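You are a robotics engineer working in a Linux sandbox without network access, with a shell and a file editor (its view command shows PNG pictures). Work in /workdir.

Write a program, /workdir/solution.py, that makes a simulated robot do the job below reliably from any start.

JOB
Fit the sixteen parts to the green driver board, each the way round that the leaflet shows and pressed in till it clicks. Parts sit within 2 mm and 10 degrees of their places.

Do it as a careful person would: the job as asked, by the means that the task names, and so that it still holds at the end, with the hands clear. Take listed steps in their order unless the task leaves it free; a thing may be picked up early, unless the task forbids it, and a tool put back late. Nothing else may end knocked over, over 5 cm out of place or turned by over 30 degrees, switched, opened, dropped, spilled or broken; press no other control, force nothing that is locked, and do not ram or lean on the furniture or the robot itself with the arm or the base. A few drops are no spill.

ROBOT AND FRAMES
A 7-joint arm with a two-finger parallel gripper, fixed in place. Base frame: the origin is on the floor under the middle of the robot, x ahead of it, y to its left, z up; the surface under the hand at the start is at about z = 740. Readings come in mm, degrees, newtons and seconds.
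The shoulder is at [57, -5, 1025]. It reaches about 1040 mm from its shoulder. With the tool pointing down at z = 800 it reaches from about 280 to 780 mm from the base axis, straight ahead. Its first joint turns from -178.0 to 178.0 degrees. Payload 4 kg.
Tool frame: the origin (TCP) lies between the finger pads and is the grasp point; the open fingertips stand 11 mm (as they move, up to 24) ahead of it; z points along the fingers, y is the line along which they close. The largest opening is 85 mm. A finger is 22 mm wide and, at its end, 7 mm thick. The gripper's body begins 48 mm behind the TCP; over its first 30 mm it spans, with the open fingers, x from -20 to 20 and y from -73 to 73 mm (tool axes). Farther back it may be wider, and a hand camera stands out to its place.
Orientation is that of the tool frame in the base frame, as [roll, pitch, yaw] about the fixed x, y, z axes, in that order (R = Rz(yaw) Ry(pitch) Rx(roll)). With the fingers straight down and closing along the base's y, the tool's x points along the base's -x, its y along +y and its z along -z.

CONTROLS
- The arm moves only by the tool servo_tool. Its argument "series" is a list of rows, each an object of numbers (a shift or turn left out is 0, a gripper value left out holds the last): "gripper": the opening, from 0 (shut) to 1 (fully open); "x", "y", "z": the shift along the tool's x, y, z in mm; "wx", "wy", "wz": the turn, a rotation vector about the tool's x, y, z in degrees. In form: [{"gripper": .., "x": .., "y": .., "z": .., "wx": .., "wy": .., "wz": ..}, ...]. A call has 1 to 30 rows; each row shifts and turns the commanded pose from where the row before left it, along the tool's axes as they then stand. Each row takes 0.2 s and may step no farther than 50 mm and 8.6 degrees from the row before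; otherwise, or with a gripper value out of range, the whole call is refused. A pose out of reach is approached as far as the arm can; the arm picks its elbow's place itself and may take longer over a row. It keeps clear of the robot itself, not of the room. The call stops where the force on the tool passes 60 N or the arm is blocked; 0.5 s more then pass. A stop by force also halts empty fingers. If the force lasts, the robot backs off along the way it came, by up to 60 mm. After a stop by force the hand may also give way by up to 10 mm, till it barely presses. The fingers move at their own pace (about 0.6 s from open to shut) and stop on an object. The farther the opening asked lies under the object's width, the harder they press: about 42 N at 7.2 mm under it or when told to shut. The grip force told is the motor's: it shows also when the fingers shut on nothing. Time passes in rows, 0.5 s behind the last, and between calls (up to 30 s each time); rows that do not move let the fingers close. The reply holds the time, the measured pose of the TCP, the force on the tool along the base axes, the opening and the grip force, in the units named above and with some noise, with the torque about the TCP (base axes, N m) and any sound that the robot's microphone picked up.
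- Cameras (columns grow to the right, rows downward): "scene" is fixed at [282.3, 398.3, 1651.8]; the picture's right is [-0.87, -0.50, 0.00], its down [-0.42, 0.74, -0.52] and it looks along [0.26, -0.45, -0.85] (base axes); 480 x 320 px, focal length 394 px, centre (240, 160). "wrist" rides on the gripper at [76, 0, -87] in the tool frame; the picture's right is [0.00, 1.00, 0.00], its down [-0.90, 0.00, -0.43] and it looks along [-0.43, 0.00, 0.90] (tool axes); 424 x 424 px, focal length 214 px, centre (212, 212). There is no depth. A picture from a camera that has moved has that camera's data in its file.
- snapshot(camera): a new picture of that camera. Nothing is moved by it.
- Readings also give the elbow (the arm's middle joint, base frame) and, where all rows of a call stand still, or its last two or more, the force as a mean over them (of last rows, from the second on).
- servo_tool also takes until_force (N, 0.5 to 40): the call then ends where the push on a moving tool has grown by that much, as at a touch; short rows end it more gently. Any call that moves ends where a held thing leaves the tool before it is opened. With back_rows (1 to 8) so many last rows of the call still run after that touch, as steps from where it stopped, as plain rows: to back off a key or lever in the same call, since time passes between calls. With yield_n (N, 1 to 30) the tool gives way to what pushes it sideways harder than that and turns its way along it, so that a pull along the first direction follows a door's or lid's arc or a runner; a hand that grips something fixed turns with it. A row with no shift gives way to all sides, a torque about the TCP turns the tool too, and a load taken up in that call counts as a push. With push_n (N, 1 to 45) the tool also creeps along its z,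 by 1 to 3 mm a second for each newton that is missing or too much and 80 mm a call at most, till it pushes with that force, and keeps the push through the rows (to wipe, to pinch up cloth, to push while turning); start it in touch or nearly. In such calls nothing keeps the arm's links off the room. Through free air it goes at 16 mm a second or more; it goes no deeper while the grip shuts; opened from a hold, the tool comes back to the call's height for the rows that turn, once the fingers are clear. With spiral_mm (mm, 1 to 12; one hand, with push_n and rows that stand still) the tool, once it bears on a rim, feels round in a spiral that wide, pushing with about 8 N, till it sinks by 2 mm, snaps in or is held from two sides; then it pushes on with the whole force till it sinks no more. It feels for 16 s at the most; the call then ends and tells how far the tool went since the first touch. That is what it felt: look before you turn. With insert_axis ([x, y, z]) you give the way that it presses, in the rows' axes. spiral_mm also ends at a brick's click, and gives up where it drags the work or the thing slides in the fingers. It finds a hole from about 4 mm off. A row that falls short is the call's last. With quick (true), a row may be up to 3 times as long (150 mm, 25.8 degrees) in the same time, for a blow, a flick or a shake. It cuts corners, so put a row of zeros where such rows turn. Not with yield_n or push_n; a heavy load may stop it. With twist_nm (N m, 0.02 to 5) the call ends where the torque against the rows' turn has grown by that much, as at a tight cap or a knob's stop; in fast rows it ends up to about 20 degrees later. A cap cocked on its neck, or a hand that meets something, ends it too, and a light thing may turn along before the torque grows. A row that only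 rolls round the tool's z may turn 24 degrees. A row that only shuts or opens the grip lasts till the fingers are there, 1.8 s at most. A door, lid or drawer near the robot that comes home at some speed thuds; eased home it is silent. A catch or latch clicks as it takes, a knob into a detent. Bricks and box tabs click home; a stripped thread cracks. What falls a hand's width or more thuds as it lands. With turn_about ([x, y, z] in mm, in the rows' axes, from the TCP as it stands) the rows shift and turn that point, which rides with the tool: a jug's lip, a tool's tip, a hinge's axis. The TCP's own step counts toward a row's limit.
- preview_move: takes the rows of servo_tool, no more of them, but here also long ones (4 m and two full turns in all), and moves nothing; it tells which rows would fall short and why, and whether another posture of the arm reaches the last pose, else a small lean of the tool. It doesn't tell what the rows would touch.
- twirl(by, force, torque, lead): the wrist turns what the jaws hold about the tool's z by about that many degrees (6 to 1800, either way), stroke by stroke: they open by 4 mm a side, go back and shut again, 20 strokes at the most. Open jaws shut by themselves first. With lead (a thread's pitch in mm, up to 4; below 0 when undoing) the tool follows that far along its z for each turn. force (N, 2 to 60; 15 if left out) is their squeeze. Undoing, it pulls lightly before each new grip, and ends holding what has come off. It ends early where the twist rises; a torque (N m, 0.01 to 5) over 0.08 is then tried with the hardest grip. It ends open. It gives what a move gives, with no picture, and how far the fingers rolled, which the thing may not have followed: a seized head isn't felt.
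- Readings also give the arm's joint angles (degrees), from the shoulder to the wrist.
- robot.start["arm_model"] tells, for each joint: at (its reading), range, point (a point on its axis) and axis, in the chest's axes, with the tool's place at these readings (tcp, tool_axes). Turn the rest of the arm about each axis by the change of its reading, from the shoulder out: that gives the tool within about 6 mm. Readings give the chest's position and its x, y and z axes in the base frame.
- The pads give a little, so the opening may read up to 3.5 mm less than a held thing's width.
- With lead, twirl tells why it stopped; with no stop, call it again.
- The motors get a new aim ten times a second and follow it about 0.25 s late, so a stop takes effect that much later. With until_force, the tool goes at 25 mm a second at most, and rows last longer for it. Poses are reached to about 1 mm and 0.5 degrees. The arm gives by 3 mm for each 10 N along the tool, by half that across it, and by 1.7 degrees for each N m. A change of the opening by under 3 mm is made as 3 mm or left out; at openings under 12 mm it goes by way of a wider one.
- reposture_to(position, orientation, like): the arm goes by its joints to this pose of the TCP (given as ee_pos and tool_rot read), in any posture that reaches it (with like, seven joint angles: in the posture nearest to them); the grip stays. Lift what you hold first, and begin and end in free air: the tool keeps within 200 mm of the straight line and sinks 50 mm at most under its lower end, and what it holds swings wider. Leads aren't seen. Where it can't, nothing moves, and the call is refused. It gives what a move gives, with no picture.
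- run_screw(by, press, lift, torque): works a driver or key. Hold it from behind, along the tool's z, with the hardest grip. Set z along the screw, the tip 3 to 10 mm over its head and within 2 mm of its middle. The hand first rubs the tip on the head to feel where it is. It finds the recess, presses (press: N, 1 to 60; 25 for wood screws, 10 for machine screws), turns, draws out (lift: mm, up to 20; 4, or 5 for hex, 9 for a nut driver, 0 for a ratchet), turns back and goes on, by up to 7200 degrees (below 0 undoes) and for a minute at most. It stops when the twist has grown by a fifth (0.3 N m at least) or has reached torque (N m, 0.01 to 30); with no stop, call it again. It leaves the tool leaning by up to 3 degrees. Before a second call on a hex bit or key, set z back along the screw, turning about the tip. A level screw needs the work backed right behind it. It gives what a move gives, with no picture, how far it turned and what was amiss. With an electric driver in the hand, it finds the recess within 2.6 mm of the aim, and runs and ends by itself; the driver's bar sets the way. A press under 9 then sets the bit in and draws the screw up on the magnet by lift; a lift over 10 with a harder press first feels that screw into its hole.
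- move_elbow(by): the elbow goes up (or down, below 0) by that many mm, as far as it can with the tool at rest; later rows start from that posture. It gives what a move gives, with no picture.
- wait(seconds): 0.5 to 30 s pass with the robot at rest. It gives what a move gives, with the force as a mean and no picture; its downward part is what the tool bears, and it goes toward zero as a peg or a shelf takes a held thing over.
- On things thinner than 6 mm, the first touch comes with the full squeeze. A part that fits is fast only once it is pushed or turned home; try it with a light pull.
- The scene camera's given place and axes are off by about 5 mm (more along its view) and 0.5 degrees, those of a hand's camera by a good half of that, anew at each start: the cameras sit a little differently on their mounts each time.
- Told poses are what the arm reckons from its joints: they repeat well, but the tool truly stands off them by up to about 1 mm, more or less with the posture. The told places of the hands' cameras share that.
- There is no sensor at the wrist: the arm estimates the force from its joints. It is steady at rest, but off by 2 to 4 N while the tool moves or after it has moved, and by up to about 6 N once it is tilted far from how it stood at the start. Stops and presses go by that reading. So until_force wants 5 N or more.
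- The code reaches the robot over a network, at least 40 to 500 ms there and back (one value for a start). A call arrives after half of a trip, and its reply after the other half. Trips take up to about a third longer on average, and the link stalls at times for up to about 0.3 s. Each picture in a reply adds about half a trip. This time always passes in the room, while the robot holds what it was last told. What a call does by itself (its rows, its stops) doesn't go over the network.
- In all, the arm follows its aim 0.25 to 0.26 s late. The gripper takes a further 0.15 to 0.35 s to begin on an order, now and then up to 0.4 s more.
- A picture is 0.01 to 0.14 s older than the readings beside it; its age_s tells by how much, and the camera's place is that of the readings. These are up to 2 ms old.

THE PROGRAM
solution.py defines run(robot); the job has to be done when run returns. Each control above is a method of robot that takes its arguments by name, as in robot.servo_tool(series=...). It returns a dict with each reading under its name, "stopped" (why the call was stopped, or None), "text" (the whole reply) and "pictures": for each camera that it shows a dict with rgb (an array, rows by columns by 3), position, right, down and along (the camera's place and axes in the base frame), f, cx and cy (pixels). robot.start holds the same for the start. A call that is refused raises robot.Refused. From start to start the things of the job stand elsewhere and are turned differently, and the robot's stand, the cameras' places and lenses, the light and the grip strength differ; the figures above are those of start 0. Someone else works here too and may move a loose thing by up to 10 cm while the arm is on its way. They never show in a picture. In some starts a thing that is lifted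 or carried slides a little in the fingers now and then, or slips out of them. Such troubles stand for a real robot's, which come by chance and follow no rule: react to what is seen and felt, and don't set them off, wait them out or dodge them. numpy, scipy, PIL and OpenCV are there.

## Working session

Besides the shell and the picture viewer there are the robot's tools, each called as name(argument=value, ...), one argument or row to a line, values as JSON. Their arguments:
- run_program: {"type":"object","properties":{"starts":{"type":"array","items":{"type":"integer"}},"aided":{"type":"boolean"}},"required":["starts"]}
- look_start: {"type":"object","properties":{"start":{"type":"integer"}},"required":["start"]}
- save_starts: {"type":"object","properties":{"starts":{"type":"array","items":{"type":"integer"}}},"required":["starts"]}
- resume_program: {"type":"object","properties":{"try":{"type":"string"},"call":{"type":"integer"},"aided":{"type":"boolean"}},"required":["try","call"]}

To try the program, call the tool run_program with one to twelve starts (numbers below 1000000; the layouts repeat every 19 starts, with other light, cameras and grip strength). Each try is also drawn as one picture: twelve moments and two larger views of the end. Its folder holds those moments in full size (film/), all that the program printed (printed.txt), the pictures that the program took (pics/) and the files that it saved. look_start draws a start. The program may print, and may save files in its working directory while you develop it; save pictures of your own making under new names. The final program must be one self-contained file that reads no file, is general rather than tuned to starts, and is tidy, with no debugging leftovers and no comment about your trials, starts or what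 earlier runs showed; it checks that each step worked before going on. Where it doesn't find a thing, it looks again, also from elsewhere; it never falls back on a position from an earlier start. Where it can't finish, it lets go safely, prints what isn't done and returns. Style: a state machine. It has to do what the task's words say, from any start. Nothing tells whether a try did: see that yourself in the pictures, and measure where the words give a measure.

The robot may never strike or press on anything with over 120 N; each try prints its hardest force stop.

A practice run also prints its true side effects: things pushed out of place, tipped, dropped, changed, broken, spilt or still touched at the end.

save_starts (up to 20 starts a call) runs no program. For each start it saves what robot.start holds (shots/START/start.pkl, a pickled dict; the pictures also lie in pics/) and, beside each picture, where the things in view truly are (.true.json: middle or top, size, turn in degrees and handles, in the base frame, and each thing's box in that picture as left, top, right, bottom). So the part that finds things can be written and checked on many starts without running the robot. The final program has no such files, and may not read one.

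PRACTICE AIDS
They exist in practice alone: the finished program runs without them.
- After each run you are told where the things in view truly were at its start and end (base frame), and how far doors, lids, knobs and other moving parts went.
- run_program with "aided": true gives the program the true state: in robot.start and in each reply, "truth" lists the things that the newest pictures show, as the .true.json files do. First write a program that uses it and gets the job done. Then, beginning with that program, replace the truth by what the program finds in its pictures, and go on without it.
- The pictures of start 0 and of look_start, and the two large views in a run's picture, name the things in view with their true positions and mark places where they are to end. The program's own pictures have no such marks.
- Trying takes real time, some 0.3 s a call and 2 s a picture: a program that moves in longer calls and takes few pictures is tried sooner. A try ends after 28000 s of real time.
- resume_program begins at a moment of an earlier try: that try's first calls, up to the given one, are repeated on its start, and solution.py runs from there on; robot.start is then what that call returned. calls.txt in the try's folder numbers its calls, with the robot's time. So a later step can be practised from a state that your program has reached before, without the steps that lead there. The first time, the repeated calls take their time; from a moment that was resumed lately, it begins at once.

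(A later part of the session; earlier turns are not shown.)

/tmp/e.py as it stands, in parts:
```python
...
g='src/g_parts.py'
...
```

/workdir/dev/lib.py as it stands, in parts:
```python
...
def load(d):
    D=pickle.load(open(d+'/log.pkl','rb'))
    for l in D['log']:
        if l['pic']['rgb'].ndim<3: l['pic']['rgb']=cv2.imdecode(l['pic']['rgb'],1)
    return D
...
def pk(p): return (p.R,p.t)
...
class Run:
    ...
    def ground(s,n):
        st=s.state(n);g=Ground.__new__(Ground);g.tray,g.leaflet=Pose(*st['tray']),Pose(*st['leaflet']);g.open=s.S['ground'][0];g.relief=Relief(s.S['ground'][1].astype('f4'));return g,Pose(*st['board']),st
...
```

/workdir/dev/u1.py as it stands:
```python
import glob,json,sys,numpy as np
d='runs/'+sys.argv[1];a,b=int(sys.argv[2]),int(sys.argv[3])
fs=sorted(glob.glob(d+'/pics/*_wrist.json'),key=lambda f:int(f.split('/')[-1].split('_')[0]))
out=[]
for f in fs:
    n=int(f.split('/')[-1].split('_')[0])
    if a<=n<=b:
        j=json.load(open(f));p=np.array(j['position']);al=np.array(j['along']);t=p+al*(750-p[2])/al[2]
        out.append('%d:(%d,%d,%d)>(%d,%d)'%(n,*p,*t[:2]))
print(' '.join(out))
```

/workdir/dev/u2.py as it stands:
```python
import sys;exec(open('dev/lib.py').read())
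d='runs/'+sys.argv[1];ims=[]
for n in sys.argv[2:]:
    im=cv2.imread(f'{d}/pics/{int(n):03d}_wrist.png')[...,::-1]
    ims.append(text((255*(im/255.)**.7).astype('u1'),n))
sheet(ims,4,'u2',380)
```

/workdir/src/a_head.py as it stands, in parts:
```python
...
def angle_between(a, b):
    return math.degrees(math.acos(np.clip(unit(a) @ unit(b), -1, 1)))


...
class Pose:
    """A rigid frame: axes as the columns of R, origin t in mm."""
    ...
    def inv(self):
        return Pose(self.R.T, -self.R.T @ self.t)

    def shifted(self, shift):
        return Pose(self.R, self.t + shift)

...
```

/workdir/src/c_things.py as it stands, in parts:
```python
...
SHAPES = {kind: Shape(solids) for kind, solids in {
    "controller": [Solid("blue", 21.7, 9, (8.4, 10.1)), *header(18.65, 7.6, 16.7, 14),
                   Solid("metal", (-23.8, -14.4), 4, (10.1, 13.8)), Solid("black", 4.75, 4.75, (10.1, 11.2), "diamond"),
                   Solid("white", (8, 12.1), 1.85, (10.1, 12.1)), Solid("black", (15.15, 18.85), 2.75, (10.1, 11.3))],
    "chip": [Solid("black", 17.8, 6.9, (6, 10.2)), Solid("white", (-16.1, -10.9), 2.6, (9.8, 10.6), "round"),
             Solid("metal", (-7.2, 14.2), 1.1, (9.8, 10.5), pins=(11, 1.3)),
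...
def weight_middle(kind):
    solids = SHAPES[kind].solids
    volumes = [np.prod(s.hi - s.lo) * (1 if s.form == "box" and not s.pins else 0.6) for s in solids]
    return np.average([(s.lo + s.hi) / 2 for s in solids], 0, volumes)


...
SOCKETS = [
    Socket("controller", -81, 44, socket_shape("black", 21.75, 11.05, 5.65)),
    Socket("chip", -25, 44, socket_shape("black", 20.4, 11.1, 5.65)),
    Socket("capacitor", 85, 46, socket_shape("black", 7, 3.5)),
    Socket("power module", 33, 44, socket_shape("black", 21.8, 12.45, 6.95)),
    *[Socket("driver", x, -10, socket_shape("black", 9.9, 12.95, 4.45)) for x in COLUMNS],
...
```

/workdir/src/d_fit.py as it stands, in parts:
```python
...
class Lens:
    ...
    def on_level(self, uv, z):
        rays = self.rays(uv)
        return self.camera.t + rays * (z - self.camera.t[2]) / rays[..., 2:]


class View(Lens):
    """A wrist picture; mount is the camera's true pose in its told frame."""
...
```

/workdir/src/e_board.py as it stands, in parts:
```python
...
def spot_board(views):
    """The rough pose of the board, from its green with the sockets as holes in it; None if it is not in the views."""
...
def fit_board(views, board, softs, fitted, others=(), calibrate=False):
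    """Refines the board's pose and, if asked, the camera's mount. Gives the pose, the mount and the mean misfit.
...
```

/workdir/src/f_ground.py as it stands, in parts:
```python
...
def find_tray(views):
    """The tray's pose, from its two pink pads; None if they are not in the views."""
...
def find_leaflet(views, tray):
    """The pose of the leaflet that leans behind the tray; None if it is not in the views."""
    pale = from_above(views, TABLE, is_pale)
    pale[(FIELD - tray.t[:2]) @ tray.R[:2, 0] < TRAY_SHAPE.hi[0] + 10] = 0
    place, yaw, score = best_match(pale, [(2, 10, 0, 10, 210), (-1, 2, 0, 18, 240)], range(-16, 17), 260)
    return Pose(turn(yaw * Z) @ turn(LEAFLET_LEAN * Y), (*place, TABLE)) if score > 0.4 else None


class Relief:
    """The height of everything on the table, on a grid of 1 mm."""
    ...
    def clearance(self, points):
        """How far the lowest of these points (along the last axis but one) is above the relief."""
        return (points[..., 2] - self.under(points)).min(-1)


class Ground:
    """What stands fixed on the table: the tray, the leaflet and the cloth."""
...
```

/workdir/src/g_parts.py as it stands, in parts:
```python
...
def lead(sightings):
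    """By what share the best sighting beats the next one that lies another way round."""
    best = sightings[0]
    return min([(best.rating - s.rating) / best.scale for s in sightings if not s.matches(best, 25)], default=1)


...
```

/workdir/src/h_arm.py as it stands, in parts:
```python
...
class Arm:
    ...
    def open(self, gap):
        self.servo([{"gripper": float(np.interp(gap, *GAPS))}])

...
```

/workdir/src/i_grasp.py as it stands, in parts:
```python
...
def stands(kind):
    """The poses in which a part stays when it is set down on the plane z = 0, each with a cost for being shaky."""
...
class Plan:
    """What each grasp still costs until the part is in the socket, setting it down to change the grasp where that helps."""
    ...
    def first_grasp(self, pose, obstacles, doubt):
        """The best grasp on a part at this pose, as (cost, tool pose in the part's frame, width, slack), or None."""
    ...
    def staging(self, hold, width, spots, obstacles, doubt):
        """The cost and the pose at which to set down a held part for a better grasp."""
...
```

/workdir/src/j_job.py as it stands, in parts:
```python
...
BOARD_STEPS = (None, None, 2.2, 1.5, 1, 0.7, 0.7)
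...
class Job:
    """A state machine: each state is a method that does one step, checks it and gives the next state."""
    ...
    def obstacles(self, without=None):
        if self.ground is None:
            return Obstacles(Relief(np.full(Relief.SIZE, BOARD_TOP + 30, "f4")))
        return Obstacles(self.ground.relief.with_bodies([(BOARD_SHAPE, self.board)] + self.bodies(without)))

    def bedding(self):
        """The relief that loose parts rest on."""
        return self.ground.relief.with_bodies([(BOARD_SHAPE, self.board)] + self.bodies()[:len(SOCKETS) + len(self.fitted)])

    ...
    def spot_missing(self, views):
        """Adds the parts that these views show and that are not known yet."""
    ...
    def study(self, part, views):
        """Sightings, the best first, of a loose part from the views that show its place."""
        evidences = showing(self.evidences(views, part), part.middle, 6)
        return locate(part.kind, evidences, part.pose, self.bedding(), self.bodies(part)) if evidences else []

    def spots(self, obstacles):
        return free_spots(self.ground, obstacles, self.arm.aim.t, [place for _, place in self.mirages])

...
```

```bash
cd /workdir && cat src/h_arm.py
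```

```text
# --------------------------------------------------------------------------- the arm's reach and the room it needs

UPPER_ARM, FOREARM, HAND = 421.0, 314.4, 309.5
SHOULDER = np.array([60.0, 0.0, 1025.0])
LIMITS = np.array([175, 126, 175, 145, 175, 117, 175.0])


def signed_angle(a, b, axis):
    return np.degrees(np.arctan2((np.cross(a, b) * axis).sum(-1), (a * b).sum(-1)))


def postures(axes, origins):
    """For tool poses: the joint angles, with the elbow up and the wrist bent either way, and how awkward they are."""
    hand = axes[:, :, 2]
    line = origins - HAND * hand - SHOULDER
    span = np.linalg.norm(line, axis=1, keepdims=True)
    line = line / span
    up = (Z - line * line[:, 2:]) / np.sqrt(1.0001 - line[:, 2:] ** 2)
    along = np.clip((UPPER_ARM ** 2 - FOREARM ** 2 + span ** 2) / (2 * span), -UPPER_ARM + 0.1, UPPER_ARM - 0.1)
    upper = line * along + up * np.sqrt(UPPER_ARM ** 2 - along ** 2)
    upper, fore, span = upper / UPPER_ARM, (line * span - upper) / FOREARM, span[:, 0]
    wrist_axis = np.cross(fore, hand)

    def bend(a, b):
        return np.degrees(np.arccos(np.clip((a * b).sum(1), -1, 1)))

    joints = np.c_[np.degrees(np.arctan2(line[:, 1], line[:, 0])), bend(upper, Z), 0 * span, bend(upper, fore),
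                   signed_angle(np.cross(upper, fore), wrist_axis, -fore), bend(fore, hand),
                   signed_angle(wrist_axis, -axes[:, :, 1], -hand)]
    flipped = joints * (1, 1, 1, 1, 1, -1, 1) - np.sign(joints) * (0, 0, 0, 0, 180, 0, 180)
    joints = np.stack([joints, flipped])
    room = LIMITS - np.abs(joints)
    bent = np.minimum(np.abs(joints[..., 5:6]) / 25, 1)
    room[..., 4::2] = room[..., 4::2] * bent + 25 * (1 - bent)
    cost = ((np.maximum(22 - room, 0) / 12) ** 2).sum(2) + (bent[..., 0] * joints[..., 4] / 110) ** 4
    cost += 2 * (1 - bent[..., 0]) + (np.maximum(span - 685, 0) / 25) ** 2
    return joints, np.where((room.min(2) > 5) & (span > 300) & (span < 722), cost, np.inf)


def awkwardness(axes, origins):
    return postures(axes, origins)[1].min(0)


def strain_along(axes, origins, start):
    """How awkward the joints get as they follow these poses from the start angles."""
    (joints, costs), total = postures(axes, origins), 0
    for step in range(1, len(axes)):
        jumps = np.abs(joints[:, step] - start)[:, 4:].sum(1)
        start = joints[jumps.argmin(), step]
        total += min(costs[jumps.argmin(), step], 25) / (len(axes) - 1) + 12 * (jumps.min() > 220)
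    return total


def pointing_down(yaw, lean=(0, 0, 0)):
    """Tool axes: the fingers down and the camera on the side of yaw, then turned by the level rotation vector lean."""
    return turn(lean) @ turn(yaw * Z) @ np.diag([1.0, -1.0, -1.0])


def yaw_and_lean(axes):
    lean = swing(-Z, axes[:, 2])
    side = lean.T @ axes[:, 0]
    return math.degrees(math.atan2(side[1], side[0])), turn_of(lean)


def leaning(angle, bearing):
    """The lean that points the fingers towards this bearing."""
    return angle * (turn(bearing * Z) @ -Y)


def bearing_of(point):
    return math.degrees(math.atan2(point[1], point[0] - SHOULDER[0]))


def lattice(solids, step):
    """Points on the surfaces of boxes."""
    points = []
    for solid in solids:
        grid = mesh(np.linspace(a, b, 1 + math.ceil((b - a) / step)) for a, b in zip(solid.lo, solid.hi))
        grid = grid[((grid == solid.lo) | (grid == solid.hi)).any(1)]
        if solid.form == "round":
            grid[:, :2] *= (np.abs(grid[:, :2]).max(1) / np.maximum(np.linalg.norm(grid[:, :2], axis=1), 1))[:, None]
        points.append(grid)
    return np.vstack(points).astype("f4")


@functools.cache
def hand_points(gap, slack, sparse=False):
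    """Points on the fingers, as they open from this gap by slack on each side, and on the rest of the hand."""
    inner, outer, tip = gap / 2, gap / 2 + slack, pad_tip(gap)
    fingers = pair(lambda s: [Solid("grey", 11, (s * inner, s * (outer + 7)), (tip - 27, tip)),
                              Solid("black", 7.5, (s * (outer + 7), s * (outer + 14.5)), (tip - 27, tip - 7))])
    rest = [*pair(lambda s: [Solid("black", 11, (s * inner, s * (outer + 17)), (-18, tip - 27))]),
            Solid("black", 20, min(outer + 34, 73), (-48, -18)), Solid("black", 20, 73, (-95, -48)),
            Solid("black", (-55, -20), 18, (-122, -85)), Solid("black", (20, 98), 22, (-117, -85)),
            Solid("black", (30, 81), 45, (-168, -145))]
    wrist = [Solid("black", 38, 38, (-145, -90), "round"), Solid("white", 47, 47, (-355, -145), "round")]
    if sparse:
        return lattice(fingers, 999), np.vstack([lattice(rest, 999), *(solid.tips()[::3] for solid in wrist)]).astype("f4")
    return lattice(fingers, 3.2), np.vstack([lattice(rest, 9.5), lattice(wrist, 19)])


class Obstacles:
    """The relief, widened a little for the fingers and more for the rest of the hand."""

    def __init__(self, relief):
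        self.exact, self.fine, self.coarse = relief, relief.widened(1), relief.widened(5)

    @staticmethod
    def room(relief, points, axes, origins):
        """For each pose, how far these points stay above the relief."""
        axes, origins, step = axes.astype("f4"), origins.astype("f4"), 1 + 150000 // len(points)
        batches = (points @ axes[i:i + step].transpose(0, 2, 1) + origins[i:i + step, None] for i in range(0, len(axes), step))
        return np.concatenate([np.zeros(0), *map(relief.clearance, batches)])


def routes(start, joints, goal, points, obstacles, margin):
    """Lists of tool poses that lead from start to goal with the points a margin above the obstacles, the easiest first."""
    (yaw, lean), (last_yaw, last_lean) = yaw_and_lean(start.R), yaw_and_lean(goal.R)
    ends = np.array([[bearing_of(p.t), math.hypot(*(p.t - SHOULDER)[:2]), p.t[2]] for p in (start, goal)])
    shortest, options = (last_yaw - yaw + 180) % 360 - 180, []
    spins, tilt = (shortest, shortest - math.copysign(360, shortest)), last_lean - lean
    for spin, (inward, upright) in itertools.product(spins, ((0, 0), (60, 1), (150, 1), (-80, 1))):
        count = 1 + int(max(abs(spin) / 7, np.linalg.norm(tilt) / 7, np.linalg.norm(goal.t - start.t) / 25, 8 * (inward != 0)))
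        share = np.linspace(0, 1, count + 1)
        bulge = np.sin(math.pi * share)
        axes = np.array([pointing_down(yaw + s * spin, (lean + s * tilt) * (1 - upright * b)) for s, b in zip(share, bulge)])
        bearing, radius, z = (ends[0] + share[:, None] * (ends[1] - ends[0]) - np.outer(bulge, inward * Y)).T
        origins = np.c_[SHOULDER[0] + radius * np.cos(np.radians(bearing)), radius * np.sin(np.radians(bearing)), z]
        options.append((count / 10 + abs(inward) / 30 + upright + strain_along(axes, origins, joints), axes, origins))
    for _, axes, origins in sorted(options, key=lambda option: option[0]):
        lift = np.maximum(margin - obstacles.room(obstacles.coarse, points, axes, origins), 0)
        needed = ndimage.maximum_filter1d(np.where(lift > 0, origins[:, 2] + lift, 0), 3)
        origins[:, 2] = np.maximum(origins[:, 2], np.minimum(np.maximum.accumulate(needed), np.maximum.accumulate(needed[::-1])[::-1]))
        if lift.max() < 250:
            yield [Pose(R, t) for R, t in zip(axes, origins)] + [goal]


# --------------------------------------------------------------------------- moving the arm

GAPS = ((0, 5.9, 10.1, 16.8, 26.1, 37.8, 50.7, 67.9, 84.6), (0, 0.06, 0.12, 0.2, 0.3, 0.45, 0.6, 0.8, 1))
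OPEN = GAPS[0][-1]
TOUCH = 6.0


class Arm:
    """The robot's controls, with the commanded pose (aim) and the latest readings."""

    def __init__(self, robot):
        self.robot, self.reply = robot, robot.start
        self.aim, self.mount = self.measured(), Pose()
        self.clicked, self.pops = False, []

    @property
    def gap(self):
        return self.reply["finger_gap"]

    @property
    def is_empty(self):
        return self.gap < 2.5

    def measured(self):
        return Pose(Rotation.from_euler("xyz", self.reply["tool_rot"], degrees=True).as_matrix(), self.reply["ee_pos"])

    def listen(self, reply):
        """Notes whether the part at hand has clicked in and stayed so, and where any other part has popped out."""
        for sound in re.findall("snap|pop", str(reply.get("heard"))):
            if sound == "pop" and not self.clicked:
                self.pops.append(self.aim @ (0, 0, pad_tip(self.gap)))
            self.clicked = sound == "snap"
        return reply

    def note(self, reply):
        """Takes in a move's readings and tells whether it ran to its end. If a part has left the tool, it lets the fingers shut."""
        self.reply = self.listen(reply)
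        if "left the tool" in str(reply["stopped"]):
            self.reply = self.listen(self.robot.wait(seconds=1))
        return not reply["stopped"]

    def servo(self, rows, **options):
        return self.note(self.robot.servo_tool(series=rows, **options))

    def rows(self, poses, step, angle=8):
        """Rows of at most step mm that lead through the poses, in tenths as the robot takes them, and the aim after each."""
        rows, aims = [], [self.aim]
        for pose in poses:
            count = math.ceil(max(np.linalg.norm(pose.t - aims[-1].t) / step, aims[-1].angle_to(pose) / angle) - 0.02)
            for left in range(count, 0, -1):
                rest = aims[-1].inv() @ pose
                row = np.round(np.r_[rest.t, turn_of(rest.R)] / left, 1)
                rows.append(dict(zip(("x", "y", "z", "wx", "wy", "wz"), row.tolist())))
                aims.append(aims[-1] @ Pose(turn(row[3:]), row[:3]))
        return rows, aims

    def can_follow(self, poses):
        """Whether the robot's preview says that it reaches all of these poses."""
        stride = 1 + len(poses) // 28
        rows = self.rows(poses[::-stride][::-1], 500, 90)[0]
        with contextlib.suppress(self.robot.Refused):
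            return not rows or "short" not in self.robot.preview_move(series=rows)["text"]
        return False

    def follow(self, poses, step=40, rest=1, gap=None, **options):
        """Moves through the poses and rests for some rows. Tells whether the last one was reached."""
        rows, aims = self.rows(poses, step)
        rows, aims = rows + [{"x": 0.0} for _ in range(rest)], aims[1:] + aims[-1:] * rest
        if gap is not None and rows:
            rows[0]["gripper"] = float(np.interp(gap, *GAPS))
        for first in range(0, len(rows), 30):
            if not self.servo(rows[first:first + 30], **options):
                self.aim = self.measured()
                return False
            self.aim = aims[first:first + 30][-1]
        if rest > 1 and np.linalg.norm(self.measured().t - self.aim.t) > 2 or self.measured().angle_to(self.aim) > 4:
            self.servo([{"x": 0.0}] * 3)
        error = self.aim.inv() @ self.measured()
        if np.linalg.norm(error.t) > (5 if rest > 1 else 12) or error.angle_to(Pose()) > 4:
            self.aim = self.measured()
            return False
        if rest > 1 and not options:
            self.aim = self.aim @ Pose(turn(turn_of(error.R) / 3), error.t / 3)
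        return True

    def shift(self, shift, step=15, **options):
        return self.follow([self.aim.shifted(shift)], step, **options)

    def travel(self, goal, obstacles, load=None, gap=None, margin=14):
        """Goes to a pose over the obstacles, with the points of a held part (in the tool frame) as load."""
        points = np.vstack([*hand_points(round(max(self.gap, gap or 0) / 4) * 4, 2), *([] if load is None else [load])]).astype("f4")
        for last in (False, True):
            ways = routes(self.aim, self.reply["joint angles"], goal, points, obstacles, margin)
            poses = next(filter(self.can_follow, itertools.islice(ways, 4)), None)
            risen = poses and (poses[0].t[2] < self.aim.t[2] + 6 or self.follow(poses[:1], 25, rest=0))
            if risen and self.follow(poses, rest=2, gap=gap):
                return True
            if last or load is not None and self.is_empty:
                return False
            self.reposture(goal, points, obstacles)

    def reposture(self, goal, points, obstacles):
        """Rises well clear of everything and takes, by the joints, the usual posture above the goal."""
        stops = []
        for pose in (self.aim, goal):
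            inward = SHOULDER[:2] + unit((pose.t - SHOULDER)[:2]) * np.clip(np.linalg.norm((pose.t - SHOULDER)[:2]), 420, 560)
            stops.append(Pose(pose.R, (*inward, max(pose.t[2], BOARD_TOP + 110 - (points @ pose.R[2]).min()))))
        self.shift(np.clip(25 - obstacles.coarse.clearance(self.aim @ points), 0, 70) * Z)
        self.follow(stops[:1])
        yaw, lean = yaw_and_lean(goal.R)
        for rank, axes in itertools.product((0, 1, None), (goal.R, pointing_down(yaw, lean / 2), pointing_down(bearing_of(goal.t)))):
            joints, awkward = (values[:, 0] for values in postures(axes[None], stops[1].t[None]))
            if np.isfinite(np.sort(awkward)[rank or 0]):
                like = {} if rank is None else {"like": joints[np.argsort(awkward)[rank]].tolist()}
                with contextlib.suppress(self.robot.Refused):
                    angles = Rotation.from_matrix(axes).as_euler("xyz", degrees=True)
                    self.note(self.robot.reposture_to(position=stops[1].t.tolist(), orientation=angles.tolist(), **like))
                    self.aim = self.measured()
                    return

    def reach(self, goal, step=4, **options):
        """Moves gently to a pose, until it touches something."""
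        return self.follow([goal], step, until_force=TOUCH, **options)

    def trim(self, goal, point):
        """Brings a point of the tool frame level with its place at the goal. The arm moves in steps of a mm, so tilts do the rest."""
        for _ in range(4):
            tool = self.measured()
            error, lever = (goal @ point - tool @ point) * (1, 1, 0), tool.R[2] @ point
            if np.linalg.norm(error) < 0.16:
                break
            if np.linalg.norm((goal.t - tool.t)[:2]) > 0.75:
                self.reach(Pose(goal.R, self.aim.t + (goal.t - tool.t) * (0.8, 0.8, 0)), rest=2)
            elif abs(lever) > 12:
                self.reach(Pose(turn(np.degrees(np.cross(Z, error) / lever)) @ self.aim.R, self.aim.t), rest=2)

    def withdraw(self, shift):
        """Moves away from something that the tool has pressed on, and takes the pose that it gets to as its aim."""
        self.shift(shift * 0.4, 4, rest=0)
        self.shift(shift * 0.6, rest=2)
        self.aim = self.measured()

    def open(self, gap):
        self.servo([{"gripper": float(np.interp(gap, *GAPS))}])

    def grip(self, width):
        """Shuts the fingers by steps until they touch, so that a part settles between them before it is squeezed."""
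        for gap in np.arange(width - 1.5, 2, -3.2):
            self.open(gap)
            if self.reply["grasp_force"] > 4:
                break
        self.open(0)

    def give(self):
        """How far the tool gives way outwards for each newton that it pushes down with."""
        outward = (self.aim.t - SHOULDER) * (1, 1, 0)
        return 0.0003 * outward - 0.045 * unit(outward)

    def push(self, direction, force, rest, path=()):
        """Presses along a direction with this force, while it moves through the poses of a path and then rests for some rows."""
        rows = self.rows(path, 1.25, 1.25)[0] + [{"x": 0.0}] * rest
        self.servo(rows[:30], push_n=force, insert_axis=(self.aim.R.T @ direction).tolist())
        self.aim = self.measured()

    def look(self):
        """A wrist picture, taken when the arm has come to rest."""
        before = self.measured()
        for _ in range(3):
            view = View(self.listen(self.robot.snapshot(camera="wrist"))["pictures"]["wrist"], self.gap, self.mount)
            if np.linalg.norm(view.tool.t - before.t) < 0.7 and view.tool.angle_to(before) < 0.5:
                break
            before = view.tool
        return view
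```

```bash
cd /workdir && cat > dev/u3.py <<'E'
exec(open('dev/lib.py').read())
d='runs/034_start104'
def V(n,gap=84.6,m=Pose()):
    j=json.load(open(f'{d}/pics/{n:03d}_wrist.json'));j['rgb']=cv2.imread(f'{d}/pics/{n:03d}_wrist.png')[...,::-1].copy();return View(j,gap,m)
class R: start={'tool_rot':[180,0,180],'ee_pos':[400,350,800],'finger_gap':85}
job=Job(R)
sv=[5,9,12,16,20,24,27,31,34,38,41,46];nv=[50,53,57,60,64]
views=[V(n) for n in sv];near=[V(n) for n in nv]
board,tray=spot_board(views),find_tray(views);leaflet=find_leaflet(views,tray)
board=fit_board(near,board,(None,),{})[0]
board,mount,mis=fit_board(near+views,board,BOARD_STEPS,{},calibrate=True)
job.board=board;job.ground=Ground(views,find_tray(views),leaflet);job.spot_missing(views+near)
print(mis,[(p.kind,p.middle.round()) for p in job.loose])
job.loose=[p for p in job.loose if p.kind!='controller']
out={}
for ns in ([172,176,182,187,191],[287,293,296],[322,327,331],[357,362,366,370,375]):
    vs=[V(n,m=mount) for n in ns];job.spot_missing(vs);p=[p for p in job.loose if p.kind=='controller'][0]
    f=job.study(p,vs);print(ns,f[0].middle,f[0].pose.R[2],f[0].misfit,lead(f),f[0].pose.t,f[0].pose.R[:,0]);out[ns[0]]=pk(f[0].pose)
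    job.loose=[p for p in job.loose if p.kind!='controller']
pickle.dump((pk(board),[(p.kind,pk(p.pose)) for p in job.loose],pk(job.ground.tray),pk(job.ground.leaflet),job.ground.open,job.ground.relief.heights,out),open('dev/u3.pkl','wb'))
E
time python3 dev/u3.py
```

```text
0.2669527232646942 [('controller', array([729., 316., 760.])), ('power module', array([777., -39., 758.])), ('relay', array([791.,  64., 763.])), ('chip', array([790., 413., 755.])), ('plug', array([638., 303., 757.])), ('capacitor', array([520., -62., 758.])), ('plug', array([560., 506., 757.])), ('plug', array([481., 347., 749.])), ('yellow fuse', array([ 756., -174.,  753.])), ('red fuse', array([578., -13., 756.])), ('plug', array([618., 404., 770.])), ('driver', array([788., 311., 758.])), ('driver', array([620., 444., 763.])), ('driver', array([800., 544., 749.])), ('relay', array([ 581., -217.,  758.]))]
[172, 176, 182, 187, 191] [383.54 368.56 745.98] [-0.11 -0.01 -0.99] 0.33934396505355835 0.06985223665019323 [381.74 368.89 752.71] [-0.98  0.15 -0.11]
[287, 293, 296] [385.37 369.08 745.35] [-0.09  0.04 -0.99] 0.4033568700154622 0.039012954096638144 [383.67 369.27 752.12] [-0.96  0.25 -0.09]
[322, 327, 331] [384.11 368.46 746.37] [-0.11 -0.01 -0.99] 0.37217487891515094 0.18056301162743343 [382.39 369.   753.12] [-0.96  0.25 -0.11]
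[357, 362, 366, 370, 375] [384.28 368.85 745.74] [-0.11 -0.01 -0.99] 0.34947440326213836 0.047267127632212885 [382.54 369.41 752.48] [-0.96  0.26 -0.11]
real	0m20.375s
user	0m20.099s
sys	0m0.264s
```

```bash
cd /workdir && cat > dev/u4.py <<'E'
exec(open('dev/lib.py').read())
b,loose,tray,leaf,op,h,out=pickle.load(open('dev/u3.pkl','rb'))
class R: start={'tool_rot':[180,0,180],'ee_pos':[400,350,800],'finger_gap':85}
job=Job(R);job.board=Pose(*b);g=Ground.__new__(Ground);g.tray,g.leaflet,g.open,g.relief=Pose(*tray),Pose(*leaf),op,Relief(h);job.ground=g
class P:
    def __init__(s,k,p): s.kind,s.pose,s.shape=k,p,SHAPES[k];s.middle=p@s.shape.middle
job.loose=[P(k,Pose(*p)) for k,p in loose];job.socket=SOCKETS[0]
def tl(R): return '%+d'%(angle_between(R[:,2],-Z)*np.sign(R[2,0]+1e-6))
if __name__=='__main__':
  ob=job.obstacles();plan=Plan(SOCKETS[0],job.board,ob)
  for (p,c),f in zip(stands('controller'),plan.from_stand): print('stand down',-p.R[2],'shaky %.1f from %.1f'%(c,f))
  G=plan.grasps
  for n,p in out.items():
    pose=Pose(*p);pose=pose.shifted(-np.clip(job.bedding().clearance(pose@SHAPES['controller'].tips),-2,2)*Z)
    c,grasp,w,s=plan.first_grasp(pose,ob,0);tool=pose@grasp
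    print(n,'grasp %.1f'%c,w,s,tl(tool.R),grasp.t,grasp.R[:,1])
    job.arm.aim=tool
    o,place=plan.staging(grasp.inv(),w,job.spots(ob),ob,0);print('   staging %.1f'%o,place.t,-place.R[2],place.R[:,0])
  for i,(p,c) in enumerate(stands('controller')):
    pr=G.on_level[i]+G.costs+plan.after;g=pr.argmin();print(i,'best',pr[g],G.on_level[i][g],G.costs[g],plan.after[g],G.widths[g],tl(p.R@G.axes[g]),G.origins[g],G.axes[g][:,1],'then',(G.on_level[:,g]+plan.from_stand))
E
time python3 dev/u4.py
```

```text
stand down [-0. -0. -1.] shaky 0.0 from 7.8
stand down [ 0.06 -0.    1.  ] shaky 0.0 from inf
stand down [-0.    1.   -0.05] shaky 0.1 from 16.9
stand down [-0.   -1.   -0.05] shaky 0.1 from 16.8Traceback (most recent call last):
  File "/workdir/dev/u4.py", line 15, in <module>
    c,grasp,w,s=plan.first_grasp(pose,ob,0);tool=pose@grasp
    ^^^^^^^^^^^
TypeError: cannot unpack non-iterable NoneType object

real	0m0.941s
user	0m0.884s
sys	0m0.056s
```

```bash
cd /workdir && cat > dev/u5.py <<'E'
__name__='x';exec(open('dev/u4.py').read())
for idx in (0,1,2,3,4,8,12,14):
  s=SOCKETS[idx];ob=job.obstacles();t=time.time();plan=Plan(s,job.board,ob);G=plan.grasps
  print(s.kind,len(G.costs),'%.1fs'%(time.time()-t),weight_middle(s.kind))
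  for i,((p,c),f) in enumerate(zip(stands(s.kind),plan.from_stand)):
    if s.kind=='capacitor' and 0<i<24: continue
    pr=G.on_level[i]+G.costs+plan.after;g=pr.argmin();nx=(G.on_level[:,g]+plan.from_stand).argmin()
    print('   down',-p.R[2],'shaky %.1f from %.1f'%(c,f),'w',G.widths[g],'tilt',tl(p.R@G.axes[g]),'gcost %.1f'%G.costs[g],'next',nx if plan.after[g]>6 else 'socket')
E
time python3 dev/u5.py; sed -n 1,200p src/c_things.py
```

```text
controller 37082 0.3s [-1.84 -0.    8.77]
   down [-0. -0. -1.] shaky 0.0 from 7.8 w 18.0 tilt +0 gcost 1.6 next socket
   down [ 0.06 -0.    1.  ] shaky 0.0 from inf w 18.0 tilt -3 gcost 4.4 next 0
   down [-0.    1.   -0.05] shaky 0.1 from 16.9 w 45.5 tilt -26 gcost 6.9 next socket
   down [-0.   -1.   -0.05] shaky 0.1 from 16.8 w 45.5 tilt +56 gcost 6.9 next socket
chip 41422 0.3s [-0.05  0.    7.85]
   down [-0. -0. -1.] shaky 0.0 from 9.5 w 35.6 tilt +0 gcost 3.4 next socket
   down [0.01 0.05 1.  ] shaky 0.0 from 31.3 w 16.4 tilt -29 gcost 2.0 next 3
   down [-1. -0. -0.] shaky 2.0 from 24.2 w 16.4 tilt -45 gcost 3.4 next 0
   down [ 1. -0. -0.] shaky 2.1 from 19.6 w 16.4 tilt -29 gcost 5.1 next socket
   down [-0.  1. -0.] shaky 2.5 from 19.2 w 35.6 tilt -30 gcost 6.4 next socket
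   down [-0. -1. -0.] shaky 2.5 from 19.3 w 35.6 tilt +59 gcost 5.9 next socket
capacitor 76032 1.3s [ 0.68  0.   18.14]
   down [ 1. -0. -0.] shaky 0.0 from 11.8 w 15.6 tilt +60 gcost 1.9 next socket
   down [ 0. -0.  1.] shaky 0.0 from 23.8 w 15.6 tilt +59 gcost 2.4 next 0
power module 38990 0.3s [ 1.41  0.   11.06]
   down [-0. -0. -1.] shaky 0.0 from 7.7 w 20.3 tilt +0 gcost 1.7 next socket
   down [-0. -0.  1.] shaky 0.0 from 23.8 w 20.3 tilt +37 gcost 1.4 next 3
   down [-0.99 -0.    0.11] shaky 0.0 from 19.5 w 20.3 tilt +51 gcost 2.1 next 0
   down [ 0.99 -0.    0.16] shaky 0.2 from 13.9 w 20.3 tilt -39 gcost 3.3 next socket
   down [ 0.   -0.87  0.49] shaky 0.7 from 36.9 w 42.3 tilt -38 gcost 4.9 next 1
   down [0.   0.87 0.49] shaky 0.7 from 36.9 w 42.3 tilt +38 gcost 4.9 next 1
   down [ 0.89 -0.   -0.46] shaky 0.8 from 11.2 w 20.3 tilt +55 gcost 1.9 next socket
   down [-0.89 -0.   -0.46] shaky 3.7 from 14.3 w 20.3 tilt +55 gcost 2.1 next socket
driver 38120 0.3s [ 0.    2.15 11.79]
   down [-0. -0. -1.] shaky 0.0 from 7.8 w 15.1 tilt +0 gcost 1.7 next socket
   down [ 0.96 -0.    0.27] shaky 0.0 from 24.5 w 20.1 tilt -45 gcost 5.6 next 0
   down [-0.96 -0.    0.27] shaky 0.0 from 24.5 w 20.1 tilt -45 gcost 5.6 next 0
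   down [-0.    1.    0.07] shaky 0.0 from 14.9 w 15.1 tilt -33 gcost 4.3 next socket
   down [ 0.   -0.71  0.7 ] shaky 0.0 from 34.7 w 15.1 tilt -23 gcost 1.7 next 5
   down [ 0. -0.  1.] shaky 0.0 from 26.1 w 15.1 tilt -37 gcost 2.3 next 3
plug 23648 0.3s [ 0.   -0.87 11.09]
   down [-0.  1. -0.] shaky 0.0 from 11.6 w 15.6 tilt +45 gcost 2.4 next socket
   down [ 1. -0. -0.] shaky 0.0 from 12.3 w 12.6 tilt +60 gcost 2.4 next socket
   down [-1. -0. -0.] shaky 0.0 from 11.8 w 12.6 tilt +52 gcost 2.5 next socket
   down [-0. -1. -0.] shaky 0.0 from 11.4 w 15.6 tilt +44 gcost 2.3 next socket
   down [0.   0.08 1.  ] shaky 0.0 from 23.8 w 15.6 tilt -33 gcost 3.2 next 0
   down [-0. -0. -1.] shaky 0.0 from 7.5 w 12.6 tilt +0 gcost 1.5 next socket
yellow fuse 50868 1.1s [ 0.    0.   12.38]
   down [-0.   -1.   -0.06] shaky 0.0 from 15.1 w 18.8 tilt +49 gcost 5.1 next socket
   down [-0.    1.   -0.06] shaky 0.0 from 15.1 w 18.8 tilt +49 gcost 5.1 next socket
   down [ 0. -0.  1.] shaky 0.0 from 26.0 w 4.4 tilt +60 gcost 3.8 next 3
   down [-1. -0. -0.] shaky 0.0 from 12.6 w 4.4 tilt +59 gcost 3.0 next socket
   down [ 1. -0. -0.] shaky 0.0 from 12.6 w 4.4 tilt +60 gcost 3.0 next socket
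relay 27980 0.6s [ 0.    0.   18.81]
   down [-0.  1. -0.] shaky 0.0 from 11.8 w 28.4 tilt -45 gcost 2.6 next socket
   down [-0. -1. -0.] shaky 0.0 from 11.8 w 28.4 tilt +44 gcost 2.6 next socket
   down [ 0. -0.  1.] shaky 0.0 from 21.7 w 12.5 tilt +44 gcost 1.7 next 3
   down [ 1. -0. -0.] shaky 0.0 from 10.9 w 12.5 tilt +45 gcost 1.7 next socket
   down [-1. -0. -0.] shaky 0.0 from 10.9 w 12.5 tilt -45 gcost 1.7 next socket
   down [-0. -0. -1.] shaky 0.0 from 7.0 w 12.5 tilt +0 gcost 1.0 next socket
# --------------------------------------------------------------------------- the parts and the board
#
# A part's origin lies at its pin tips, and its axes are those of the board when it is fitted as the leaflet shows.
# The board's x runs to the right and its y up in the leaflet's view from above; z = 0 is the top of the sockets.

def pair(make):
    return [solid for side in (1, -1) for solid in make(side)]


def header(length, row, reach, count):
    """The two pin rows under a module, along x."""
    return pair(lambda s: [Solid("black", length, (s * row - 1.27, s * row + 1.27), (6, 8.5)),
                           Solid("gold", reach, (s * row - 0.35, s * row + 0.35), (0, 10.6), pins=(count, 0.8))])


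def fuse(colour):
    return [Solid(colour, 9.4, 1.75, (6.1, 17.6)), Solid(colour, 9.4, 2.4, (17.6, 19)),
            Solid("metal", 7.3, 0.35, (0, 6.1), pins=(2, 5.2))]


SHAPES = {kind: Shape(solids) for kind, solids in {
    "controller": [Solid("blue", 21.7, 9, (8.4, 10.1)), *header(18.65, 7.6, 16.7, 14),
                   Solid("metal", (-23.8, -14.4), 4, (10.1, 13.8)), Solid("black", 4.75, 4.75, (10.1, 11.2), "diamond"),
                   Solid("white", (8, 12.1), 1.85, (10.1, 12.1)), Solid("black", (15.15, 18.85), 2.75, (10.1, 11.3))],
    "chip": [Solid("black", 17.8, 6.9, (6, 10.2)), Solid("white", (-16.1, -10.9), 2.6, (9.8, 10.6), "round"),
             Solid("metal", (-7.2, 14.2), 1.1, (9.8, 10.5), pins=(11, 1.3)),
             *pair(lambda s: [Solid("metal", 16.7, (s * 7.7, s * 8.1), (0, 6), pins=(14, 0.9)),
                              Solid("metal", 17.1, (s * 6.9, s * 8.1), (5.4, 8.6), pins=(14, 1.4))])],
    "capacitor": [Solid("navy", 7.8, 7.8, (6, 29.6), "round"), Solid("metal", 6.4, 6.4, (28, 29.8), "round"),
                  Solid("white", (-4.8, 8.1), 6.45, (6.1, 29.55), "round"), Solid("white", (3.8, 7.5), 2.8, (28, 29.9)),
                  Solid("metal", 4.1, 0.45, (0, 6), pins=(2, 0.7))],
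    "power module": [Solid("maroon", 21.15, 10.15, (8.5, 10.35)), *header(18.65, 8.8, 16.8, 14),
                     Solid("metal", (-20.05, -12.05), 4, (10.35, 20), "round"), Solid("black", (-10.5, -1.3), 4.4, (10.35, 14.2)),
                     Solid("black", (1, 13.05), 5.8, (10.35, 17)), Solid("blue", (14.8, 19.6), 4.65, (10.35, 20.1))],
    "driver": [Solid("purple", 7.55, 10.05, (8.45, 10.25)), Solid("gold", 4.7, (-0.45, 9.35), (10.25, 20.6)),
               Solid("white", 2.1, (-8.8, -4.6), (10.25, 12.1), "round"),
               *pair(lambda s: [Solid("black", (s * 5.1, s * 7.55), 9.9, (6, 8.45)),
                                Solid("gold", (s * 5.9, s * 6.65), 8.3, (0, 10.6), pins=(8, 0.9))])],
    "plug": [Solid("green", 7.8, (-7.35, 5.3), (6.1, 19.7)), Solid("green", 6.8, 3.8, (0, 6.1)),
             Solid("black", 6.8, (-7.6, -7.3), (9, 15.9), pins=(3, 3.6)),
             *[Solid("metal", (x - 1.5, x + 1.5), (-3, 0), (18.7, 20.1), "round") for x in (-5, 0, 5)]],
    "relay": [Solid("orange", 14.2, 6.25, (9.2, 31.7)), Solid("black", 14.2, 6.25, (6.2, 9.2)),
              *pair(lambda s: [Solid("metal", 11, (s * 3.65, s * 4.15), (0, 6.2), pins=(4, 2.6))])],
    "yellow fuse": fuse("yellow"),
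    "red fuse": fuse("red"),
}.items()}
FUSES = ("yellow fuse", "red fuse")


def twins(kind):
    """The turns of a part after which it looks and fits the same."""
    return [np.eye(3), turn(180 * Z)] if kind in ("relay", *FUSES) else [np.eye(3)]


@functools.cache
def weight_middle(kind):
    solids = SHAPES[kind].solids
    volumes = [np.prod(s.hi - s.lo) * (1 if s.form == "box" and not s.pins else 0.6) for s in solids]
    return np.average([(s.lo + s.hi) / 2 for s in solids], 0, volumes)


def socket_shape(colour, x, y, bar=0.0):
    """An open box of these half sizes, with a bar between its two grooves."""
    solids = [Solid("gold", x - 2.4, y - 2.4, (-6.9, -6.4))]
    for outer, inner, top in ((0, 1.25, 0), (1.25, 2.4, -0.6)):
        solids += pair(lambda s: [Solid(colour, x - outer, (s * (y - outer), s * (y - inner)), (-6.9, top)),
                                  Solid(colour, (s * (x - outer), s * (x - inner)), y - inner, (-6.9, top))])
    if bar:
        solids.append(Solid(colour, *((x - 2.4, bar) if x > y else (bar, y - 2.4)), (-6.9, 0)))
    return Shape(solids)


class Socket:
    """A place on the board for one kind of part."""

    def __init__(self, kind, x, y, shape):
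        self.kind, self.shape = kind, shape
        self.mouth, self.home = Pose(t=(x, y, 0)), Pose(t=(x, y, -6))


SQUARE = np.array([(1, 1, 0), (-1, 1, 0), (-1, -1, 0), (1, -1, 0)])
BOARD_SHAPE = Shape([Solid("grey", (-124, 126), 80, (-24, -13)), Solid("green", (-107, 109), 70, (-13, -7))])
BOARD_UNDERSIDE = np.vstack([*np.linspace((1, 0, -22) + SQUARE * (125, 80, 0),
                                          (1, 0, -22) + np.roll(SQUARE, 1, 0) * (125, 80, 0), 200),
                             *[(1, 0, -24) + corner * (113, 68, 0) + SQUARE * 7 for corner in SQUARE]])
COLUMNS = (-89, -49, -9, 31)
SOCKETS = [
    Socket("controller", -81, 44, socket_shape("black", 21.75, 11.05, 5.65)),
    Socket("chip", -25, 44, socket_shape("black", 20.4, 11.1, 5.65)),
    Socket("capacitor", 85, 46, socket_shape("black", 7, 3.5)),
    Socket("power module", 33, 44, socket_shape("black", 21.8, 12.45, 6.95)),
    *[Socket("driver", x, -10, socket_shape("black", 9.9, 12.95, 4.45)) for x in COLUMNS],
    *[Socket("plug", x, -54, socket_shape("green", 9.85, 6.8)) for x in COLUMNS],
    Socket("yellow fuse", 95, 14, socket_shape("yellow", 10.2, 3.7)),
    Socket("red fuse", 67, 14, socket_shape("red", 10.2, 3.7)),
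    *[Socket("relay", 81, y, socket_shape("black", 13.75, 7.3, 1.95)) for y in (-18, -54)],
]
real	0m5.091s
user	0m4.990s
sys	0m0.100s
```

```bash
cd /workdir && grep -n "stands(" src/*.py dev/trace.py; cat dev/ed.py; cat dev/x_base.py; cat dev/h_drop.py; cat dev/brief.sh dev/seg.sh
```

```text
src/i_grasp.py:28:def stands(kind):
src/i_grasp.py:72:        self.on_level = np.array([self.handling(pose, None, WIDE) for pose, _ in stands(kind)], "f4")
src/i_grasp.py:118:        grasps, shaky = self.grasps, np.array([cost for _, cost in stands(self.kind)])
src/i_grasp.py:147:        poses = [pose for pose, _ in stands(self.kind)]
src/i_grasp.py:160:            total += REGRASP + stands(self.kind)[stand][1] + np.repeat(np.linspace(0, 0.6, len(spots)), 24)
def sub(p,a,b,n=1):
    p='/workdir/'+p;s=open(p).read();assert s.count(a)>=1,(p,a);open(p,'w').write(s.replace(a,b) if n==0 else s.replace(a,b,n))
def between(p,a,b,new):
    p='/workdir/'+p;s=open(p).read();i=s.index(a);j=s.index(b,i) if b else len(s);open(p,'w').write(s[:i]+new+s[j:])
def resume_job(robot,d,call,sock):
    "a job as it stood after this call of an earlier try"
    E,S=pickle.load(open('/workdir/runs/%s/ev.pkl'%d,'rb'));st=S[max(k for k in S if k!='ground' and k<=call)]
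    spy=Spy(robot);job=Job(spy);job.arm.mount=Pose(*st['mount']);job.socket=SOCKETS[sock];job.twin=np.eye(3)
    job.board=Pose(*[e for e in E if e[0]=='board' and e[1][-1]<=call][-1][2]);job.fitted={SOCKETS[i]:Pose(*p) for i,p in st['fitted'].items()}
    g=Ground.__new__(Ground);g.tray,g.leaflet,g.open,g.relief=Pose(*st['tray']),Pose(*st['leaflet']),S['ground'][0],Relief(S['ground'][1].astype('f4'));job.ground=g
    hs=[e for e in E if e[0]=='hand' and e[1]<=call]
    if hs: job.hold=job.gripped=Pose(*hs[-1][4])
    return job
def tru(job,kind=None):
    T=job.arm.reply.get('truth') or [];m=job.arm.measured()@job.hold@SHAPES[job.socket.kind].middle
    t=min(T,key=lambda x:np.linalg.norm(np.array(x['centre'])-m));b=[x for x in T if x['name']=='driver board']
    return t,b and b[0]
def off(job): return (job.board@job.socket.mouth).inv()@(job.arm.measured()@job.hold)
DONE=collections.Counter()
SPOT={'red fuse':(67,44),'chip':(-60,16),'plug':(54,-30),'driver':(-10,18),'yellow fuse':(-40,-33)}
def HOOK(job,state):
    if state is None: return None
    k=job.socket and job.socket.kind;arm=job.arm
    if state.__name__=='weigh' and not DONE['drop',k]:
        DONE['drop',k]=1;load=job.load();ob=job.obstacles()
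        tool=Pose(arm.aim.R,job.board@(*SPOT[k],-7)-(arm.aim.R@load.mean(0))*(1,1,0)+Z*(12-(load@arm.aim.R[2]).min()))
        if arm.travel(tool.shifted(14*Z),ob,load): arm.reach(tool)
        arm.open(arm.gap+14);arm.withdraw(35*Z);say('INJECTED DROP');return job.lost
    if state.__name__=='pick' and DONE['drop',k] and not DONE['drag',k]:
        DONE['drag',k]=1;return job.drag
    if state.__name__=='choose':
        for i in (0,2,3,5,6,7,9,10,11,14,15): job.tries[SOCKETS[i]]=999
    if state.__name__=='review': return job.leave
    return state
#!/bin/bash
# brief.sh run_start [from to]: one line per state
awk -v a=${2:-0} -v b=${3:-99999} '/^#/{n=substr($1,2)+0} n>=a&&n<=b' /workdir/runs/$1/x.txt | sed 's/  */ /g; s/\[ /[/g; s/ \]/]/g' | python3 -c "
import sys,re
out='';last=None
for l in sys.stdin:
    l=l.strip()
    m=re.match(r'#(\d+) t\d+ (\w+) ?(.*)',l)
    if m:
        if last: out+=' '+last;last=None
        if m[2] in('INSPECT','SEEK'): out+='\n#%s %s %s'%(m[1],m[2][:4],re.sub(r'[(\',)]','',m[3]))
        elif m[2] not in('CHOOSE','WEIGH','RELEASE','ALIGN','CARRY'): out+=' '+m[2][:5]
    elif l.startswith('study'): last=re.sub(r' sup\d+| so.*|study [a-z ]+','',l)
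    elif re.match('grasp|rough|dragging|spotted|INJ',l): out+=' <'+re.sub(r' s[25]\.\d|array|grasp ','',l)[:70]+'>'
    elif 'left the tool' in l: out+=' DROP'
    elif 'bear' in l:
        m=re.search(r'bear (\d+).*(depth \S+/|height )(\S+)',l)
        if m[1] not in('3','7') or 'pop' in l or 'snap' in l: out+=' '+m[3]+('*' if 'snap' in l else '')+('POP' if 'pop' in l else '')
    elif re.search('snap|pop|thud|crack|REFUSED|Trace|OUT OF',l): out+=' !'+l[-25:]
print(out)"
#!/bin/bash
# seg.sh run_start from to  (call numbers)
awk -v a=$2 -v b=$3 '/^#/{n=substr($1,2)+0} n>=a&&n<=b' /workdir/runs/$1/x.txt | sed 's/  */ /g; s/\[ /[/g; s/ \]/]/g' | cut -c1-${4:-150}
```

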